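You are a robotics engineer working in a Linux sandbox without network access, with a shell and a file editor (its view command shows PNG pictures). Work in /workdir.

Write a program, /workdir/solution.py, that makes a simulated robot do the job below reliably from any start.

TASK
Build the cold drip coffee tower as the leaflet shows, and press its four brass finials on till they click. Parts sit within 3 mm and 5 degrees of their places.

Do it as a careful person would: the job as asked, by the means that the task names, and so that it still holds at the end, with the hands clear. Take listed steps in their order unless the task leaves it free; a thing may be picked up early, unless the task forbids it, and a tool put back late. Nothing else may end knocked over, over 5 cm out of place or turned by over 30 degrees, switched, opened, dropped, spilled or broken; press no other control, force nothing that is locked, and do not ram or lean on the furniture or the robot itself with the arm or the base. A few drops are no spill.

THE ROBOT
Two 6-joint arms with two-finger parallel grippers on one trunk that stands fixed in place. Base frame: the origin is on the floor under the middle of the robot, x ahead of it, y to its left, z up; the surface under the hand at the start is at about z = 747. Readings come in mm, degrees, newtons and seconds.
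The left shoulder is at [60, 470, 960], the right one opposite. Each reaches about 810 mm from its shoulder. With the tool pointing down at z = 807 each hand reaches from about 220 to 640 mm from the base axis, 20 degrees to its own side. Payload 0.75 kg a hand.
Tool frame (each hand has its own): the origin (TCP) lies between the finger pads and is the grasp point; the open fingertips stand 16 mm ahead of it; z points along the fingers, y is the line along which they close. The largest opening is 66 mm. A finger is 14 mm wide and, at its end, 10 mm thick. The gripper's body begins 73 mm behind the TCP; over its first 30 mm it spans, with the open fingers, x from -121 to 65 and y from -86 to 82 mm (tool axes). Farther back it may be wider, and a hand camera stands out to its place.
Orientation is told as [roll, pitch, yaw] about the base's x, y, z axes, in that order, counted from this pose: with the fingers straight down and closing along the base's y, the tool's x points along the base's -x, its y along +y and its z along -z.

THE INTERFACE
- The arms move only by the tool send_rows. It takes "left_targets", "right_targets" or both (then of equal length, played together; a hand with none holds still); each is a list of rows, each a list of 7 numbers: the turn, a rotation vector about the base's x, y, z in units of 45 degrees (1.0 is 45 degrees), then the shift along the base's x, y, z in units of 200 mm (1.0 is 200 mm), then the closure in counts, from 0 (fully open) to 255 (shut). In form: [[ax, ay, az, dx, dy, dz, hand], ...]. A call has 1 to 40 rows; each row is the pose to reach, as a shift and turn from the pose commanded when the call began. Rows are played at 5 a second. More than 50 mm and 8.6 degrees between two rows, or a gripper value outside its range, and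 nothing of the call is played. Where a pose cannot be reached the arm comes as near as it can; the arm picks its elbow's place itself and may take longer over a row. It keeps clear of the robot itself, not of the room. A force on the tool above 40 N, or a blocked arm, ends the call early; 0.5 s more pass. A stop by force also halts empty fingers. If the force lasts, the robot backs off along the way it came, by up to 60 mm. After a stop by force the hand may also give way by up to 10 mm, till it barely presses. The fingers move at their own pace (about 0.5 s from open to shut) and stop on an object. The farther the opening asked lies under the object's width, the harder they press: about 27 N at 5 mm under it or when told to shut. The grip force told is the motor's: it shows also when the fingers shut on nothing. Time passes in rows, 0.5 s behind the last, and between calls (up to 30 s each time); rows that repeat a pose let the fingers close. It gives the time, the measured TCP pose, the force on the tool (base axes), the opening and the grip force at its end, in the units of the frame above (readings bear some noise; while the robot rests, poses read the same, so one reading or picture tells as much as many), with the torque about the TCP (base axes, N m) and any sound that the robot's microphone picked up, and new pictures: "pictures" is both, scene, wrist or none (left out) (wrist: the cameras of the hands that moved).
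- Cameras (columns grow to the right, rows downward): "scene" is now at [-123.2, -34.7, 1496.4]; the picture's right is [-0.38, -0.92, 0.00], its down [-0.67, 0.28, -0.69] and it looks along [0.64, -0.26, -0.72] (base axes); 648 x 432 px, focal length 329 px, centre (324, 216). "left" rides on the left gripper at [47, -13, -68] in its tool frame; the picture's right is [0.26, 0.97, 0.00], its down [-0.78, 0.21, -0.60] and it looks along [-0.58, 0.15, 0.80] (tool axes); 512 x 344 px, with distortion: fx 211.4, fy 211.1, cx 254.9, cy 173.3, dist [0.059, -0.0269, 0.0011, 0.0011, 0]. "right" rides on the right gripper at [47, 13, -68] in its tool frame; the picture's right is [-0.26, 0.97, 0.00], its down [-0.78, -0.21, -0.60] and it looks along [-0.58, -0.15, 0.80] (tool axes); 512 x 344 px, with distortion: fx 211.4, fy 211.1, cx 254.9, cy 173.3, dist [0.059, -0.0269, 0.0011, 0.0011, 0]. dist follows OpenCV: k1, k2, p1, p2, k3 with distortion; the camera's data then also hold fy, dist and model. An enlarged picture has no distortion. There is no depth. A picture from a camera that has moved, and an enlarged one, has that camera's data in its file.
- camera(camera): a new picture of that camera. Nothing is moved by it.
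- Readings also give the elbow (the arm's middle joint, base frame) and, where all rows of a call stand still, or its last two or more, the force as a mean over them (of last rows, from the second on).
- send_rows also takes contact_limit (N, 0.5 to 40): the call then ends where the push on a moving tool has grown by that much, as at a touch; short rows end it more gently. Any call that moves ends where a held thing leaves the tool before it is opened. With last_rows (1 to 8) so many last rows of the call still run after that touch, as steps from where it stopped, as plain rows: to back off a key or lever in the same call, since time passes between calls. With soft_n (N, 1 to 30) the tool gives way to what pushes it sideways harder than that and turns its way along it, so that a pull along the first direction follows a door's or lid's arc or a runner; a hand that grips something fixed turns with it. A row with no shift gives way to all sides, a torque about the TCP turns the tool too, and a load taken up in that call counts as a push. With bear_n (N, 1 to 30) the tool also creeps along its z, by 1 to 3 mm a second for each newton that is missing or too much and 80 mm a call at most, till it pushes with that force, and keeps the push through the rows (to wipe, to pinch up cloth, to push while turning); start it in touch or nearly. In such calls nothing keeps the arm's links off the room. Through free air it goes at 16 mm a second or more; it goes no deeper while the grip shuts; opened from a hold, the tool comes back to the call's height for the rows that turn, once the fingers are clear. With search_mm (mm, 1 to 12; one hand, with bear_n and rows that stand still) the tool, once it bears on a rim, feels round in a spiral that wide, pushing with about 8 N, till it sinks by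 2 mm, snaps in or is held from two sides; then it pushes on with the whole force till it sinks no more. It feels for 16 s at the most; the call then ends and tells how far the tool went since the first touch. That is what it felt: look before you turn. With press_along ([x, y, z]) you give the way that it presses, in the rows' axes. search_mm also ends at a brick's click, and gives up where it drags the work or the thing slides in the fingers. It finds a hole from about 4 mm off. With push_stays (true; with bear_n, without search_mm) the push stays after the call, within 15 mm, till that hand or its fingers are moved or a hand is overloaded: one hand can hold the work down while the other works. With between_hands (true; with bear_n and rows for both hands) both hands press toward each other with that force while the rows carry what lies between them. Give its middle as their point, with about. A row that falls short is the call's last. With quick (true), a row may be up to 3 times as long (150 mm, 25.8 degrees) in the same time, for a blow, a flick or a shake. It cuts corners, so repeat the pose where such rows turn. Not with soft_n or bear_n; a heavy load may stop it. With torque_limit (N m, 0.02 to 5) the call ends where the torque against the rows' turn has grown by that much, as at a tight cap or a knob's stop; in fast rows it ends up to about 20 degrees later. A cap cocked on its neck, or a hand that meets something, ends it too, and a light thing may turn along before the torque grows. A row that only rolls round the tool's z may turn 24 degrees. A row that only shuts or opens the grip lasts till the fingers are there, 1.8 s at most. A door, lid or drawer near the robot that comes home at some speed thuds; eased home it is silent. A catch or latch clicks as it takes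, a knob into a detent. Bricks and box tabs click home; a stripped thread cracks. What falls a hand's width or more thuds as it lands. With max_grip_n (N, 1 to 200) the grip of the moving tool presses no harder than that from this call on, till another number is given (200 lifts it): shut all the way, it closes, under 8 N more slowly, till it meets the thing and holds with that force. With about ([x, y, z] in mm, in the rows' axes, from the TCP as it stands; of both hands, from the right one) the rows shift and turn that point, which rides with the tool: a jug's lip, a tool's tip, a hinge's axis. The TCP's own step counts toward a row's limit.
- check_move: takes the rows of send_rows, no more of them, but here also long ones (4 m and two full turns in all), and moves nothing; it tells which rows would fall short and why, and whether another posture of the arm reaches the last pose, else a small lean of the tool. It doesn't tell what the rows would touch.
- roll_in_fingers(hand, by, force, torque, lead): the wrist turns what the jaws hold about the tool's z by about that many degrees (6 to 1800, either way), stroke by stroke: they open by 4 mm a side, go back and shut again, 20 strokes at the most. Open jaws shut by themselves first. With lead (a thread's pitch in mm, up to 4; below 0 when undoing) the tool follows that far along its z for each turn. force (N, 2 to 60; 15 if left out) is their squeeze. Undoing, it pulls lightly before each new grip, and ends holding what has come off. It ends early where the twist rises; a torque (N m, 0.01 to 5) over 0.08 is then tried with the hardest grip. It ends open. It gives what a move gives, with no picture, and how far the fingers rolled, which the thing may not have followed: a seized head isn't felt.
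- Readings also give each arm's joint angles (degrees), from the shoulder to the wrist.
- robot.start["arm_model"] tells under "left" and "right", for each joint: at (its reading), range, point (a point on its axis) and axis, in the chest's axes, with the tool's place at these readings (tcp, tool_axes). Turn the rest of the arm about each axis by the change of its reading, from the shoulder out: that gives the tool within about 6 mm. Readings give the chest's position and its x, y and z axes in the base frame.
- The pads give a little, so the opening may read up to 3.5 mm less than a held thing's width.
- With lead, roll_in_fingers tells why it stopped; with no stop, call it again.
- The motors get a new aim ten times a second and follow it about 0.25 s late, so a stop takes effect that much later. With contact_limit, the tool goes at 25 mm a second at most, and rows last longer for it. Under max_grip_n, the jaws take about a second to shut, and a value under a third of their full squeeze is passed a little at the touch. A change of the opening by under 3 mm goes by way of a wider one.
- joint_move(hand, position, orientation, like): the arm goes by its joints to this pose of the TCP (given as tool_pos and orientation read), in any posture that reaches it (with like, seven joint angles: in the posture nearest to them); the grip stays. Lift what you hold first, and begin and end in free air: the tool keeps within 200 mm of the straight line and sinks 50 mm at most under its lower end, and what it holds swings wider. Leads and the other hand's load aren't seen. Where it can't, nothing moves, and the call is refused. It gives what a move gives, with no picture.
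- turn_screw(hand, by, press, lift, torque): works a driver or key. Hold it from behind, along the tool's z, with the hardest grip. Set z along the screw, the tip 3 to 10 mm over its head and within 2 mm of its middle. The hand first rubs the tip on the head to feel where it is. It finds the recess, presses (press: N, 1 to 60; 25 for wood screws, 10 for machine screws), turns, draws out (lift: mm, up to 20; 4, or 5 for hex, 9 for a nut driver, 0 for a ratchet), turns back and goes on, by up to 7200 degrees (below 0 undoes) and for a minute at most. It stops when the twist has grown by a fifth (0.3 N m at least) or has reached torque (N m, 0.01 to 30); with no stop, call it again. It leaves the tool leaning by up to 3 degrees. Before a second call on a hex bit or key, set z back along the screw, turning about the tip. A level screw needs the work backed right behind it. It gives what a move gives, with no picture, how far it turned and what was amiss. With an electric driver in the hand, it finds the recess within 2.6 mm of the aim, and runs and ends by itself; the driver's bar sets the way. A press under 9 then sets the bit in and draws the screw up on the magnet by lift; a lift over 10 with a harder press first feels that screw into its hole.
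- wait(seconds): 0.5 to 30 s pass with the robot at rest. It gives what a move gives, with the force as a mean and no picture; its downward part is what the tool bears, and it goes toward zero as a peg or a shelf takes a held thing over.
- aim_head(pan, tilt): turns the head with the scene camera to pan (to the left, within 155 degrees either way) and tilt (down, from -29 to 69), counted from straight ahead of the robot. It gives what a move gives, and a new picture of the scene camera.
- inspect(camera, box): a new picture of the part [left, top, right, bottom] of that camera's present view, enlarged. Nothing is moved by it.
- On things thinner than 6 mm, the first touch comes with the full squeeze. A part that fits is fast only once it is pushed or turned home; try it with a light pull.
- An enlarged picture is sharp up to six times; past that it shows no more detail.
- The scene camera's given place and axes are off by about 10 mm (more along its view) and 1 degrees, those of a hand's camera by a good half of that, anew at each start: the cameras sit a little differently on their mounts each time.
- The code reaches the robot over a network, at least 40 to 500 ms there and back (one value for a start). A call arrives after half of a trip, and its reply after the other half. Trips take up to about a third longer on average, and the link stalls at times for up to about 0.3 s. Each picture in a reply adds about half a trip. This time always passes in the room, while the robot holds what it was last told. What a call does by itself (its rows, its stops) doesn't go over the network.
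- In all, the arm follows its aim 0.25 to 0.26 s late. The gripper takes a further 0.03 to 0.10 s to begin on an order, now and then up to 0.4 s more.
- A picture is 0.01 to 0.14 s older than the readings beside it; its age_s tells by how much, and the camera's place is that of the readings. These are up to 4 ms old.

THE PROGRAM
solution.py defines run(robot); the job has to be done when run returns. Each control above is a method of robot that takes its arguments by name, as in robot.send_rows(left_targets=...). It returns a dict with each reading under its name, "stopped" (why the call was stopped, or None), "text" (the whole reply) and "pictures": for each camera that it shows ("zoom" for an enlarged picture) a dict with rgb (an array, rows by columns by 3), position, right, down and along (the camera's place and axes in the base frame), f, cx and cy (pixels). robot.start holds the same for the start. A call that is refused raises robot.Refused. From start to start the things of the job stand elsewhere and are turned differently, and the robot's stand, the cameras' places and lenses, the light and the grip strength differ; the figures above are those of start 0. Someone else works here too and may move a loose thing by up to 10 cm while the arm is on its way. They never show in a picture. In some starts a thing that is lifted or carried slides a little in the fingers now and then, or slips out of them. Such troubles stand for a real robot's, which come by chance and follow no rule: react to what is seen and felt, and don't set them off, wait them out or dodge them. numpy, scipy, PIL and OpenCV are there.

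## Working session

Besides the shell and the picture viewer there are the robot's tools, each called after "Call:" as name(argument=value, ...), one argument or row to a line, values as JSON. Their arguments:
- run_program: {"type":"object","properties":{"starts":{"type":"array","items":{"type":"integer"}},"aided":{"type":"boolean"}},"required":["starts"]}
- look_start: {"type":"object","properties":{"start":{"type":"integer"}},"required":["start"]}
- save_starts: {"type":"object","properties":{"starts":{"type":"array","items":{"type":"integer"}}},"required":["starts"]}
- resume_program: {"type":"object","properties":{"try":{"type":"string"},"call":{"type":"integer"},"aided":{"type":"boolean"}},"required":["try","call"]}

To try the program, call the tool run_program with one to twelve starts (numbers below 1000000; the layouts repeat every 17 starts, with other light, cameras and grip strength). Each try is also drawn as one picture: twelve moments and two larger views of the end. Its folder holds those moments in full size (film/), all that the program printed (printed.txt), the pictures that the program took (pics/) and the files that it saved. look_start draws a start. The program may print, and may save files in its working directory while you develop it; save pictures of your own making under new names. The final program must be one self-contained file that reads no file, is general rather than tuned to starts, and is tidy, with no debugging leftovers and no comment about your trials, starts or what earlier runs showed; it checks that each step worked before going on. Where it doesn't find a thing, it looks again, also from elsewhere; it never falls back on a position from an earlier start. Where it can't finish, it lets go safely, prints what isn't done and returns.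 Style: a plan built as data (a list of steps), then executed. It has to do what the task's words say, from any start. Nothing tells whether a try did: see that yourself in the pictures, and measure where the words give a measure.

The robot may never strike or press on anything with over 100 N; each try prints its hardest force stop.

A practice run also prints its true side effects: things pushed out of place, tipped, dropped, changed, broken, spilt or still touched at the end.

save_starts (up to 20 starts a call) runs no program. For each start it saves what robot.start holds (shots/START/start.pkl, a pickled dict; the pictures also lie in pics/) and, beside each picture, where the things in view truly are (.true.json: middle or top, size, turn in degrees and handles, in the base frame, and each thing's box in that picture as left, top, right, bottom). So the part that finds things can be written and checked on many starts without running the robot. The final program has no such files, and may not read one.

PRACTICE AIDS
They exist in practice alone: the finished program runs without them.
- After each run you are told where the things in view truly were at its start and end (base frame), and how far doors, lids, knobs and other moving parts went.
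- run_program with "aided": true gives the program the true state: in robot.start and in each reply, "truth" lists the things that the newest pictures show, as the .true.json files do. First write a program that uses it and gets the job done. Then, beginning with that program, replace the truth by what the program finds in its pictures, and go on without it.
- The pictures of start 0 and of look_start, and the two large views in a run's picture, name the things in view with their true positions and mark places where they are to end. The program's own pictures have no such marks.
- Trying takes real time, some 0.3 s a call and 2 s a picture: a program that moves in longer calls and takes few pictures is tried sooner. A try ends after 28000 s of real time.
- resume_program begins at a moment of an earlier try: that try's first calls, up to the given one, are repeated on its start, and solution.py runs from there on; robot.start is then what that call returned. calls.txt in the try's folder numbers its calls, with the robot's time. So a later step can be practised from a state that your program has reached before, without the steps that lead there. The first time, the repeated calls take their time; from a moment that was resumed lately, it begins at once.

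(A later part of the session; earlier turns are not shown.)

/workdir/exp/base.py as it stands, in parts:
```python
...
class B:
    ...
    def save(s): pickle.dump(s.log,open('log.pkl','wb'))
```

Call:
run_program(
  starts=[246,247,248,249,250,251,252,253,254,255,256,257],
)

```text
start 246: the program ran to its end; ended at 1673 s after 879 calls; force stops 0; side effects: none; picture: runs/043_start246/film.png
truly, at the start (base frame, mm): tower base middle [444.0, 68.0, 765.0], turned -166.0 degrees; long pillar middle [646.0, -176.0, 823.0], turned -89.0 degrees; short pillar middle [594.0, -177.0, 799.0], turned -89.0 degrees; long pillar middle [647.0, -226.0, 823.0], turned -89.0 degrees; short pillar middle [595.0, -227.0, 799.0], turned -89.0 degrees; long pillar middle [648.0, -276.0, 823.0], turned -89.0 degrees; short pillar middle [596.0, -277.0, 799.0], turned -89.0 degrees; long pillar middle [649.0, -326.0, 823.0], turned -89.0 degrees; short pillar middle [597.0, -327.0, 799.0], turned -89.0 degrees; square wooden plate middle [452.0, 250.0, 766.0], turned -91.0 degrees; square wooden plate middle [612.0, 246.0, 766.0], turned -91.0 degrees; small glass carafe middle [390.0, -196.0, 779.0], turned -57.0 degrees; coffee chamber middle [638.0, -59.0, 784.0], turned 135.0 degrees; white filter middle [400.0, -85.0, 770.0], turned 111.0 degrees; blue water jar middle [503.0, -198.0, 819.0], turned -91.0 degrees; wooden jar lid middle [430.0, -421.0, 760.0], turned 19.0 degrees
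truly, at the end (base frame, mm): tower base middle [444.0, 68.0, 765.0], turned -166.0 degrees; short pillar middle [409.0, 10.0, 925.0], turned -118.0 degrees; long pillar middle [409.0, 10.0, 833.0], turned -55.0 degrees; short pillar middle [386.0, 103.0, 925.0], turned -128.0 degrees; long pillar middle [386.0, 103.0, 833.0], turned -42.0 degrees; short pillar middle [502.0, 33.0, 925.0], turned -117.0 degrees; square wooden plate middle [444.0, 68.0, 878.0], turned -76.0 degrees; square wooden plate middle [444.0, 68.0, 954.0], turned -76.0 degrees; small glass carafe middle [445.0, 69.0, 799.0], turned 18.0 degrees; coffee chamber middle [443.0, 69.0, 876.0], turned 150.0 degrees; white filter middle [443.0, 68.0, 884.0], turned 155.0 degrees; blue water jar middle [444.0, 68.0, 973.0], turned 3.0 degrees; wooden jar lid middle [444.0, 69.0, 1025.0], turned 74.0 degrees; drip needle middle [443.0, 69.0, 1001.0], turned -57.0 degrees; brass finial middle [479.0, 126.0, 969.0], turned 14.0 degrees; brass finial middle [386.0, 103.0, 969.0], turned -39.0 degrees
The tower is built.

start 247: the program ran to its end; ended at 1532 s after 846 calls; force stops 0; side effects: none; picture: runs/043_start247/film.png
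truly, at the start (base frame, mm): tower base middle [432.0, 20.0, 765.0], turned -92.0 degrees; long pillar middle [588.0, -140.0, 823.0], turned -69.0 degrees; short pillar middle [539.0, -158.0, 799.0], turned -69.0 degrees; long pillar middle [606.0, -186.0, 823.0], turned -69.0 degrees; short pillar middle [557.0, -205.0, 799.0], turned -69.0 degrees; long pillar middle [623.0, -233.0, 823.0], turned -69.0 degrees; short pillar middle [575.0, -252.0, 799.0], turned -69.0 degrees; long pillar middle [641.0, -280.0, 823.0], turned -69.0 degrees; short pillar middle [592.0, -298.0, 799.0], turned -69.0 degrees; square wooden plate middle [438.0, 208.0, 766.0], turned -89.0 degrees; square wooden plate middle [598.0, 210.0, 766.0], turned -89.0 degrees; small glass carafe middle [392.0, -364.0, 779.0], turned 25.0 degrees; coffee chamber middle [559.0, -20.0, 784.0], turned -15.0 degrees; white filter middle [343.0, -180.0, 770.0], turned -147.0 degrees; blue water jar middle [451.0, -221.0, 819.0], turned -88.0 degrees; wooden jar lid middle [297.0, 157.0, 760.0], turned 43.0 degrees
truly, at the end (base frame, mm): tower base middle [432.0, 20.0, 765.0], turned -92.0 degrees; long pillar middle [383.0, -26.0, 833.0], turned -53.0 degrees; short pillar middle [384.0, -26.0, 925.0], turned -1.0 degrees; long pillar middle [385.0, 70.0, 833.0], turned -51.0 degrees; short pillar middle [385.0, 70.0, 925.0], turned -101.0 degrees; square wooden plate middle [432.0, 21.0, 954.0], turned -92.0 degrees; square wooden plate middle [433.0, 20.0, 878.0], turned -92.0 degrees; small glass carafe middle [433.0, 21.0, 799.0], turned 84.0 degrees; coffee chamber middle [432.0, 20.0, 876.0], turned -56.0 degrees; white filter middle [432.0, 22.0, 884.0], turned -127.0 degrees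; blue water jar middle [432.0, 21.0, 973.0], turned -51.0 degrees; wooden jar lid middle [432.0, 21.0, 1025.0], turned 108.0 degrees; drip needle middle [432.0, 21.0, 1001.0], turned -68.0 degrees; brass finial middle [479.0, -29.0, 969.0], turned -60.0 degrees; brass finial middle [384.0, -26.0, 969.0], turned -118.0 degrees; brass finial middle [385.0, 70.0, 969.0], turned -14.0 degrees
The tower is built.

start 248: the program ran to its end; ended at 1403 s after 799 calls; force stops 0; side effects: none; picture: runs/043_start248/film.png
truly, at the start (base frame, mm): tower base middle [444.0, -13.0, 765.0], turned 0.0 degrees; long pillar middle [708.0, -103.0, 823.0], turned -124.0 degrees; short pillar middle [665.0, -74.0, 799.0], turned -124.0 degrees; long pillar middle [680.0, -144.0, 823.0], turned -124.0 degrees; short pillar middle [637.0, -115.0, 799.0], turned -124.0 degrees; long pillar middle [652.0, -186.0, 823.0], turned -124.0 degrees; short pillar middle [609.0, -157.0, 799.0], turned -124.0 degrees; long pillar middle [624.0, -227.0, 823.0], turned -124.0 degrees; short pillar middle [581.0, -198.0, 799.0], turned -124.0 degrees; square wooden plate middle [393.0, 227.0, 766.0], turned -91.0 degrees; square wooden plate middle [553.0, 224.0, 766.0], turned -91.0 degrees; small glass carafe middle [327.0, -254.0, 779.0], turned -11.0 degrees; coffee chamber middle [531.0, -371.0, 784.0], turned 122.0 degrees; white filter middle [400.0, -395.0, 770.0], turned -45.0 degrees; blue water jar middle [453.0, -238.0, 819.0], turned -87.0 degrees; wooden jar lid middle [325.0, -138.0, 760.0], turned 92.0 degrees
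truly, at the end (base frame, mm): tower base middle [444.0, -13.0, 765.0], turned 0.0 degrees; long pillar middle [397.0, -61.0, 833.0], turned -169.0 degrees; short pillar middle [397.0, -61.0, 925.0], turned -120.0 degrees; short pillar middle [493.0, -61.0, 925.0], turned -121.0 degrees; long pillar middle [396.0, 34.0, 833.0], turned -90.0 degrees; short pillar middle [492.0, 35.0, 925.0], turned -130.0 degrees; short pillar middle [396.0, 34.0, 925.0], turned -120.0 degrees; square wooden plate middle [445.0, -13.0, 954.0], turned -180.0 degrees; square wooden plate middle [444.0, -13.0, 878.0], turned -179.0 degrees; small glass carafe middle [444.0, -13.0, 799.0], turned 39.0 degrees; coffee chamber middle [445.0, -13.0, 876.0], turned 162.0 degrees; white filter middle [444.0, -13.0, 884.0], turned 25.0 degrees; blue water jar middle [445.0, -13.0, 973.0], turned -51.0 degrees; wooden jar lid middle [445.0, -13.0, 1025.0], turned 162.0 degrees; drip needle middle [445.0, -12.0, 1001.0], turned -71.0 degrees; brass finial middle [492.0, 35.0, 969.0], turned -169.0 degrees
The tower is built.

start 249: the program ran to its end; ended at 1751 s after 869 calls; force stops 0; side effects: none; picture: runs/043_start249/film.png
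truly, at the start (base frame, mm): tower base middle [474.0, 4.0, 765.0], turned -105.0 degrees; long pillar middle [606.0, -140.0, 823.0], turned -90.0 degrees; short pillar middle [554.0, -140.0, 799.0], turned -90.0 degrees; long pillar middle [606.0, -190.0, 823.0], turned -90.0 degrees; short pillar middle [554.0, -190.0, 799.0], turned -90.0 degrees; long pillar middle [606.0, -240.0, 823.0], turned -90.0 degrees; short pillar middle [554.0, -240.0, 799.0], turned -90.0 degrees; long pillar middle [606.0, -290.0, 823.0], turned -90.0 degrees; short pillar middle [554.0, -290.0, 799.0], turned -90.0 degrees; square wooden plate middle [394.0, 259.0, 766.0], turned -103.0 degrees; square wooden plate middle [550.0, 223.0, 766.0], turned -103.0 degrees; small glass carafe middle [421.0, -426.0, 779.0], turned 6.0 degrees; coffee chamber middle [700.0, -171.0, 784.0], turned -93.0 degrees; white filter middle [335.0, -115.0, 770.0], turned -124.0 degrees; blue water jar middle [460.0, -246.0, 819.0], turned -91.0 degrees; wooden jar lid middle [655.0, -387.0, 760.0], turned -10.0 degrees
truly, at the end (base frame, mm): tower base middle [474.0, 4.0, 765.0], turned -105.0 degrees; long pillar middle [416.0, -30.0, 833.0], turned -68.0 degrees; short pillar middle [441.0, 63.0, 925.0], turned -115.0 degrees; long pillar middle [509.0, -54.0, 833.0], turned -77.0 degrees; short pillar middle [416.0, -30.0, 925.0], turned -16.0 degrees; long pillar middle [440.0, 63.0, 833.0], turned -66.0 degrees; short pillar middle [509.0, -54.0, 925.0], turned -144.0 degrees; short pillar middle [533.0, 39.0, 925.0], turned -115.0 degrees; square wooden plate middle [475.0, 4.0, 954.0], turned -15.0 degrees; square wooden plate middle [474.0, 4.0, 878.0], turned -105.0 degrees;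 small glass carafe middle [475.0, 5.0, 799.0], turned 11.0 degrees; coffee chamber middle [474.0, 5.0, 876.0], turned -77.0 degrees; white filter middle [473.0, 5.0, 884.0], turned -146.0 degrees; blue water jar middle [475.0, 4.0, 973.0], turned -56.0 degrees; wooden jar lid middle [476.0, 4.0, 1025.0], turned -24.0 degrees; drip needle middle [475.0, 5.0, 1001.0], turned -66.0 degrees
Setback: the lid is not where it was.
The tower is built.

start 250: the program ran to its end; ended at 1618 s after 810 calls; force stops 0; side effects: none; picture: runs/043_start250/film.png
truly, at the start (base frame, mm): tower base middle [423.0, 17.0, 765.0], turned 1.0 degrees; long pillar middle [670.0, -166.0, 823.0], turned -110.0 degrees; short pillar middle [621.0, -149.0, 799.0], turned -110.0 degrees; long pillar middle [653.0, -213.0, 823.0], turned -110.0 degrees; short pillar middle [604.0, -196.0, 799.0], turned -110.0 degrees; long pillar middle [636.0, -260.0, 823.0], turned -110.0 degrees; short pillar middle [587.0, -243.0, 799.0], turned -110.0 degrees; long pillar middle [619.0, -307.0, 823.0], turned -110.0 degrees; short pillar middle [570.0, -290.0, 799.0], turned -110.0 degrees; square wooden plate middle [432.0, 245.0, 766.0], turned -104.0 degrees; square wooden plate middle [587.0, 206.0, 766.0], turned -104.0 degrees; small glass carafe middle [349.0, -298.0, 779.0], turned 59.0 degrees; coffee chamber middle [556.0, 61.0, 784.0], turned 117.0 degrees; white filter middle [563.0, -28.0, 770.0], turned 117.0 degrees; blue water jar middle [460.0, -295.0, 819.0], turned -86.0 degrees; wooden jar lid middle [410.0, -427.0, 760.0], turned 178.0 degrees
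truly, at the end (base frame, mm): tower base middle [423.0, 17.0, 765.0], turned 1.0 degrees; long pillar middle [376.0, -32.0, 833.0], turned -108.0 degrees; short pillar middle [374.0, 64.0, 925.0], turned -79.0 degrees; long pillar middle [374.0, 64.0, 833.0], turned -67.0 degrees; short pillar middle [472.0, -30.0, 925.0], turned -138.0 degrees; short pillar middle [376.0, -32.0, 925.0], turned -108.0 degrees; square wooden plate middle [422.0, 17.0, 878.0], turned -179.0 degrees; square wooden plate middle [423.0, 17.0, 954.0], turned -89.0 degrees; small glass carafe middle [423.0, 18.0, 799.0], turned 130.0 degrees; coffee chamber middle [423.0, 17.0, 876.0], turned 147.0 degrees; white filter middle [423.0, 17.0, 884.0], turned 79.0 degrees; blue water jar middle [423.0, 17.0, 973.0], turned -39.0 degrees; wooden jar lid middle [424.0, 18.0, 1025.0], turned -152.0 degrees; drip needle middle [424.0, 18.0, 1001.0], turned -57.0 degrees; brass finial middle [374.0, 64.0, 969.0], turned -50.0 degrees; brass finial middle [472.0, -30.0, 969.0], turned -29.0 degrees
The tower is built.

start 251: the program ran to its end; ended at 1702 s after 859 calls; force stops 0; side effects: none; picture: runs/043_start251/film.png
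truly, at the start (base frame, mm): tower base middle [467.0, -13.0, 765.0], turned -74.0 degrees; long pillar middle [677.0, -245.0, 823.0], turned -105.0 degrees; short pillar middle [627.0, -231.0, 799.0], turned -105.0 degrees; long pillar middle [664.0, -293.0, 823.0], turned -105.0 degrees; short pillar middle [614.0, -279.0, 799.0], turned -105.0 degrees; long pillar middle [651.0, -341.0, 823.0], turned -105.0 degrees; short pillar middle [601.0, -328.0, 799.0], turned -105.0 degrees; long pillar middle [638.0, -390.0, 823.0], turned -105.0 degrees; short pillar middle [587.0, -376.0, 799.0], turned -105.0 degrees; square wooden plate middle [445.0, 179.0, 766.0], turned -87.0 degrees; square wooden plate middle [605.0, 187.0, 766.0], turned -87.0 degrees; small glass carafe middle [400.0, -283.0, 779.0], turned 150.0 degrees; coffee chamber middle [646.0, -112.0, 784.0], turned -170.0 degrees; white filter middle [352.0, -388.0, 770.0], turned -50.0 degrees; blue water jar middle [505.0, -296.0, 819.0], turned -90.0 degrees; wooden jar lid middle [430.0, -477.0, 760.0], turned 65.0 degrees
truly, at the end (base frame, mm): tower base middle [467.0, -13.0, 765.0], turned -74.0 degrees; long pillar middle [434.0, -72.0, 833.0], turned -83.0 degrees; short pillar middle [408.0, 21.0, 925.0], turned -64.0 degrees; long pillar middle [408.0, 20.0, 833.0], turned -69.0 degrees; short pillar middle [434.0, -72.0, 925.0], turned -98.0 degrees; long pillar middle [500.0, 46.0, 833.0], turned -64.0 degrees; short pillar middle [500.0, 46.0, 925.0], turned -124.0 degrees; square wooden plate middle [467.0, -14.0, 878.0], turned -74.0 degrees; square wooden plate middle [467.0, -12.0, 954.0], turned -165.0 degrees; small glass carafe middle [467.0, -13.0, 799.0], turned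 -164.0 degrees; coffee chamber middle [467.0, -13.0, 876.0], turned -174.0 degrees; white filter middle [466.0, -13.0, 884.0], turned 15.0 degrees; blue water jar middle [467.0, -12.0, 973.0], turned -85.0 degrees; wooden jar lid middle [467.0, -12.0, 1025.0], turned 112.0 degrees; drip needle middle [467.0, -12.0, 1001.0], turned -55.0 degrees; brass finial middle [500.0, 46.0, 969.0], turned -171.0 degrees
The tower is built.

start 252: the program ran to its end; ended at 1667 s after 863 calls; force stops 0; side effects: none; picture: runs/043_start252/film.png
truly, at the start (base frame, mm): tower base middle [425.0, -39.0, 765.0], turned 155.0 degrees; long pillar middle [605.0, -215.0, 823.0], turned -90.0 degrees; short pillar middle [553.0, -215.0, 799.0], turned -90.0 degrees; long pillar middle [605.0, -265.0, 823.0], turned -90.0 degrees; short pillar middle [553.0, -265.0, 799.0], turned -90.0 degrees; long pillar middle [606.0, -315.0, 823.0], turned -90.0 degrees; short pillar middle [554.0, -315.0, 799.0], turned -90.0 degrees; long pillar middle [606.0, -365.0, 823.0], turned -90.0 degrees; short pillar middle [554.0, -365.0, 799.0], turned -90.0 degrees; square wooden plate middle [376.0, 182.0, 766.0], turned -89.0 degrees; square wooden plate middle [536.0, 184.0, 766.0], turned -89.0 degrees; small glass carafe middle [713.0, -284.0, 779.0], turned 152.0 degrees; coffee chamber middle [576.0, -49.0, 784.0], turned 98.0 degrees; white filter middle [568.0, -447.0, 770.0], turned 73.0 degrees; blue water jar middle [460.0, -291.0, 819.0], turned -85.0 degrees; wooden jar lid middle [340.0, -254.0, 760.0], turned 76.0 degrees
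truly, at the end (base frame, mm): tower base middle [425.0, -39.0, 765.0], turned 155.0 degrees; long pillar middle [489.0, -15.0, 833.0], turned -78.0 degrees; short pillar middle [402.0, 24.0, 925.0], turned -115.0 degrees; long pillar middle [362.0, -63.0, 833.0], turned -114.0 degrees; short pillar middle [361.0, -63.0, 925.0], turned -15.0 degrees; long pillar middle [449.0, -103.0, 833.0], turned -64.0 degrees; short pillar middle [449.0, -103.0, 925.0], turned -96.0 degrees; long pillar middle [402.0, 24.0, 833.0], turned -74.0 degrees; short pillar middle [489.0, -15.0, 925.0], turned -124.0 degrees; square wooden plate middle [425.0, -39.0, 954.0], turned -24.0 degrees; square wooden plate middle [426.0, -40.0, 878.0], turned -114.0 degrees; small glass carafe middle [426.0, -38.0, 799.0], turned -153.0 degrees; coffee chamber middle [425.0, -39.0, 876.0], turned 44.0 degrees; white filter middle [424.0, -39.0, 884.0], turned 94.0 degrees; blue water jar middle [425.0, -39.0, 973.0], turned -65.0 degrees; wooden jar lid middle [425.0, -40.0, 1025.0], turned 42.0 degrees
The tower is built.

start 253: the program ran to its end; ended at 1531 s after 827 calls; force stops 0; side effects: none; picture: runs/043_start253/film.png
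truly, at the start (base frame, mm): tower base middle [474.0, -47.0, 765.0], turned 71.0 degrees; long pillar middle [597.0, -230.0, 823.0], turned -83.0 degrees; short pillar middle [545.0, -236.0, 799.0], turned -83.0 degrees; long pillar middle [603.0, -280.0, 823.0], turned -83.0 degrees; short pillar middle [551.0, -286.0, 799.0], turned -83.0 degrees; long pillar middle [608.0, -330.0, 823.0], turned -83.0 degrees; short pillar middle [557.0, -336.0, 799.0], turned -83.0 degrees; long pillar middle [614.0, -379.0, 823.0], turned -83.0 degrees; short pillar middle [563.0, -385.0, 799.0], turned -83.0 degrees; square wooden plate middle [396.0, 142.0, 766.0], turned -92.0 degrees; square wooden plate middle [556.0, 137.0, 766.0], turned -92.0 degrees; small glass carafe middle [567.0, -496.0, 779.0], turned 151.0 degrees; coffee chamber middle [692.0, -203.0, 784.0], turned 110.0 degrees; white filter middle [323.0, -385.0, 770.0], turned 77.0 degrees; blue water jar middle [405.0, -315.0, 819.0], turned -96.0 degrees; wooden jar lid middle [297.0, -39.0, 760.0], turned -12.0 degrees
truly, at the end (base frame, mm): tower base middle [474.0, -47.0, 765.0], turned 71.0 degrees; long pillar middle [413.0, -77.0, 833.0], turned -60.0 degrees; short pillar middle [414.0, -77.0, 925.0], turned -69.0 degrees; long pillar middle [504.0, -107.0, 833.0], turned -98.0 degrees; short pillar middle [504.0, -107.0, 925.0], turned -81.0 degrees; long pillar middle [444.0, 14.0, 833.0], turned -69.0 degrees; short pillar middle [444.0, 14.0, 925.0], turned -68.0 degrees; square wooden plate middle [474.0, -46.0, 954.0], turned -108.0 degrees; square wooden plate middle [474.0, -47.0, 878.0], turned -109.0 degrees; small glass carafe middle [475.0, -46.0, 799.0], turned -157.0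 degrees; coffee chamber middle [473.0, -47.0, 876.0], turned 131.0 degrees; white filter middle [473.0, -48.0, 884.0], turned 138.0 degrees; blue water jar middle [473.0, -46.0, 973.0], turned -59.0 degrees; wooden jar lid middle [474.0, -46.0, 1025.0], turned 52.0 degrees; drip needle middle [473.0, -46.0, 1001.0], turned -88.0 degrees; brass finial middle [414.0, -77.0, 969.0], turned 136.0 degrees
The tower is built.

start 254: the program ran to its end; ended at 1567 s after 855 calls; force stops 0; side effects: none; picture: runs/043_start254/film.png
truly, at the start (base frame, mm): tower base middle [538.0, 1.0, 765.0], turned -99.0 degrees; long pillar middle [674.0, -136.0, 823.0], turned -93.0 degrees; short pillar middle [622.0, -133.0, 799.0], turned -93.0 degrees; long pillar middle [672.0, -186.0, 823.0], turned -93.0 degrees; short pillar middle [620.0, -183.0, 799.0], turned -93.0 degrees; long pillar middle [669.0, -236.0, 823.0], turned -93.0 degrees; short pillar middle [617.0, -233.0, 799.0], turned -93.0 degrees; long pillar middle [667.0, -285.0, 823.0], turned -93.0 degrees; short pillar middle [615.0, -283.0, 799.0], turned -93.0 degrees; square wooden plate middle [386.0, 236.0, 766.0], turned -98.0 degrees; square wooden plate middle [544.0, 213.0, 766.0], turned -98.0 degrees; small glass carafe middle [298.0, -372.0, 779.0], turned -91.0 degrees; coffee chamber middle [567.0, -367.0, 784.0], turned 79.0 degrees; white filter middle [467.0, -384.0, 770.0], turned 156.0 degrees; blue water jar middle [386.0, -250.0, 819.0], turned -89.0 degrees; wooden jar lid middle [344.0, -64.0, 760.0], turned -81.0 degrees
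truly, at the end (base frame, mm): tower base middle [538.0, 1.0, 765.0], turned -99.0 degrees; long pillar middle [483.0, -39.0, 833.0], turned -90.0 degrees; short pillar middle [484.0, -39.0, 925.0], turned -99.0 degrees; short pillar middle [499.0, 56.0, 925.0], turned -49.0 degrees; long pillar middle [498.0, 56.0, 833.0], turned -58.0 degrees; square wooden plate middle [538.0, 1.0, 954.0], turned -9.0 degrees; square wooden plate middle [538.0, 2.0, 878.0], turned -99.0 degrees; small glass carafe middle [539.0, 2.0, 799.0], turned -140.0 degrees; coffee chamber middle [538.0, 1.0, 876.0], turned 170.0 degrees; white filter middle [538.0, 2.0, 884.0], turned 117.0 degrees; blue water jar middle [538.0, 1.0, 973.0], turned -17.0 degrees; wooden jar lid middle [538.0, 2.0, 1025.0], turned -25.0 degrees; drip needle middle [538.0, 2.0, 1001.0], turned -67.0 degrees; brass finial middle [593.0, 40.0, 969.0], turned 178.0 degrees; brass finial middle [579.0, -54.0, 969.0], turned 166.0 degrees; brass finial middle [484.0, -39.0, 969.0], turned -91.0 degrees
The tower is built.

start 255: the program ran to its end; ended at 1797 s after 802 calls; force stops 0; side effects: none; picture: runs/043_start255/film.png
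truly, at the start (base frame, mm): tower base middle [418.0, -111.0, 765.0], turned 102.0 degrees; long pillar middle [614.0, -304.0, 823.0], turned -90.0 degrees; short pillar middle [562.0, -305.0, 799.0], turned -90.0 degrees; long pillar middle [614.0, -354.0, 823.0], turned -90.0 degrees; short pillar middle [562.0, -355.0, 799.0], turned -90.0 degrees; long pillar middle [614.0, -404.0, 823.0], turned -90.0 degrees; short pillar middle [562.0, -405.0, 799.0], turned -90.0 degrees; long pillar middle [615.0, -454.0, 823.0], turned -90.0 degrees; short pillar middle [563.0, -455.0, 799.0], turned -90.0 degrees; square wooden plate middle [385.0, 72.0, 766.0], turned -88.0 degrees; square wooden plate middle [545.0, 78.0, 766.0], turned -88.0 degrees; small glass carafe middle [298.0, -554.0, 779.0], turned 147.0 degrees; coffee chamber middle [592.0, -178.0, 784.0], turned -43.0 degrees; white filter middle [325.0, -326.0, 770.0], turned 116.0 degrees; blue water jar middle [454.0, -379.0, 819.0], turned -95.0 degrees; wooden jar lid middle [471.0, -534.0, 760.0], turned 165.0 degrees
truly, at the end (base frame, mm): tower base middle [418.0, -111.0, 765.0], turned 102.0 degrees; long pillar middle [382.0, -168.0, 833.0], turned -68.0 degrees; short pillar middle [382.0, -168.0, 925.0], turned -59.0 degrees; long pillar middle [361.0, -74.0, 833.0], turned -77.0 degrees; short pillar middle [361.0, -74.0, 925.0], turned -87.0 degrees; short pillar middle [475.0, -148.0, 925.0], turned -98.0 degrees; long pillar middle [454.0, -54.0, 833.0], turned -77.0 degrees; short pillar middle [454.0, -54.0, 925.0], turned -88.0 degrees; square wooden plate middle [418.0, -110.0, 878.0], turned -168.0 degrees; square wooden plate middle [418.0, -111.0, 954.0], turned -77.0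 degrees; small glass carafe middle [418.0, -111.0, 799.0], turned -140.0 degrees; coffee chamber middle [418.0, -111.0, 876.0], turned -21.0 degrees; white filter middle [418.0, -111.0, 884.0], turned 119.0 degrees; blue water jar middle [418.0, -111.0, 973.0], turned -58.0 degrees; wooden jar lid middle [418.0, -111.0, 1025.0], turned 176.0 degrees; drip needle middle [418.0, -111.0, 1001.0], turned -57.0 degrees
The tower is built.

start 256: the program ran to its end; ended at 1633 s after 846 calls; force stops 0; side effects: none; picture: runs/043_start256/film.png
truly, at the start (base frame, mm): tower base middle [477.0, 60.0, 765.0], turned -69.0 degrees; long pillar middle [647.0, -108.0, 823.0], turned -93.0 degrees; short pillar middle [595.0, -105.0, 799.0], turned -93.0 degrees; long pillar middle [644.0, -158.0, 823.0], turned -93.0 degrees; short pillar middle [592.0, -155.0, 799.0], turned -93.0 degrees; long pillar middle [642.0, -208.0, 823.0], turned -93.0 degrees; short pillar middle [590.0, -205.0, 799.0], turned -93.0 degrees; long pillar middle [639.0, -258.0, 823.0], turned -93.0 degrees; short pillar middle [587.0, -255.0, 799.0], turned -93.0 degrees; square wooden plate middle [480.0, 244.0, 766.0], turned -83.0 degrees; square wooden plate middle [639.0, 263.0, 766.0], turned -83.0 degrees; small glass carafe middle [506.0, -397.0, 779.0], turned -173.0 degrees; coffee chamber middle [719.0, -269.0, 784.0], turned -86.0 degrees; white filter middle [360.0, -86.0, 770.0], turned -2.0 degrees; blue water jar middle [463.0, -193.0, 819.0], turned -105.0 degrees; wooden jar lid middle [642.0, -365.0, 760.0], turned -180.0 degrees
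truly, at the end (base frame, mm): tower base middle [477.0, 60.0, 765.0], turned -69.0 degrees; long pillar middle [505.0, 122.0, 833.0], turned -49.0 degrees; short pillar middle [416.0, 87.0, 925.0], turned -39.0 degrees; long pillar middle [450.0, -2.0, 833.0], turned -69.0 degrees; short pillar middle [451.0, -2.0, 925.0], turned -100.0 degrees; long pillar middle [416.0, 87.0, 833.0], turned -69.0 degrees; short pillar middle [539.0, 32.0, 925.0], turned -149.0 degrees; short pillar middle [505.0, 122.0, 925.0], turned -129.0 degrees; square wooden plate middle [477.0, 60.0, 878.0], turned -69.0 degrees; square wooden plate middle [478.0, 60.0, 954.0], turned -68.0 degrees; small glass carafe middle [478.0, 61.0, 799.0], turned -112.0 degrees; coffee chamber middle [477.0, 61.0, 876.0], turned -64.0 degrees; white filter middle [476.0, 61.0, 884.0], turned 2.0 degrees; blue water jar middle [477.0, 60.0, 973.0], turned -20.0 degrees; wooden jar lid middle [478.0, 59.0, 1025.0], turned 153.0 degrees; drip needle middle [478.0, 60.0, 1001.0], turned -89.0 degrees
The tower is built.

start 257: the program ran to its end; ended at 1782 s after 852 calls; force stops 0; side effects: none; picture: runs/043_start257/film.png
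truly, at the start (base frame, mm): tower base middle [436.0, -54.0, 765.0], turned 14.0 degrees; long pillar middle [729.0, -185.0, 823.0], turned -108.0 degrees; short pillar middle [680.0, -168.0, 799.0], turned -108.0 degrees; long pillar middle [713.0, -232.0, 823.0], turned -108.0 degrees; short pillar middle [664.0, -216.0, 799.0], turned -108.0 degrees; long pillar middle [698.0, -280.0, 823.0], turned -108.0 degrees; short pillar middle [648.0, -263.0, 799.0], turned -108.0 degrees; long pillar middle [682.0, -327.0, 823.0], turned -108.0 degrees; short pillar middle [633.0, -311.0, 799.0], turned -108.0 degrees; square wooden plate middle [385.0, 179.0, 766.0], turned -86.0 degrees; square wooden plate middle [545.0, 191.0, 766.0], turned -86.0 degrees; small glass carafe middle [447.0, -457.0, 779.0], turned -152.0 degrees; coffee chamber middle [582.0, 13.0, 784.0], turned -157.0 degrees; white filter middle [358.0, -225.0, 770.0], turned 14.0 degrees; blue water jar middle [479.0, -307.0, 819.0], turned -100.0 degrees; wooden jar lid middle [369.0, -341.0, 760.0], turned -71.0 degrees
truly, at the end (base frame, mm): tower base middle [436.0, -54.0, 765.0], turned 14.0 degrees; long pillar middle [401.0, -113.0, 833.0], turned -15.0 degrees; short pillar middle [401.0, -113.0, 925.0], turned -86.0 degrees; long pillar middle [378.0, -20.0, 833.0], turned -3.0 degrees; short pillar middle [378.0, -20.0, 925.0], turned -66.0 degrees; long pillar middle [494.0, -89.0, 833.0], turned -85.0 degrees; short pillar middle [494.0, -89.0, 925.0], turned -85.0 degrees; long pillar middle [471.0, 4.0, 833.0], turned -66.0 degrees; short pillar middle [471.0, 4.0, 925.0], turned -75.0 degrees; square wooden plate middle [435.0, -54.0, 954.0], turned -166.0 degrees;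 square wooden plate middle [436.0, -55.0, 878.0], turned -166.0 degrees; small glass carafe middle [435.0, -55.0, 799.0], turned -117.0 degrees; coffee chamber middle [437.0, -56.0, 876.0], turned -143.0 degrees; white filter middle [436.0, -55.0, 884.0], turned 37.0 degrees; blue water jar middle [436.0, -54.0, 973.0], turned -76.0 degrees; wooden jar lid middle [436.0, -55.0, 1025.0], turned -75.0 degrees
The tower is built.
```

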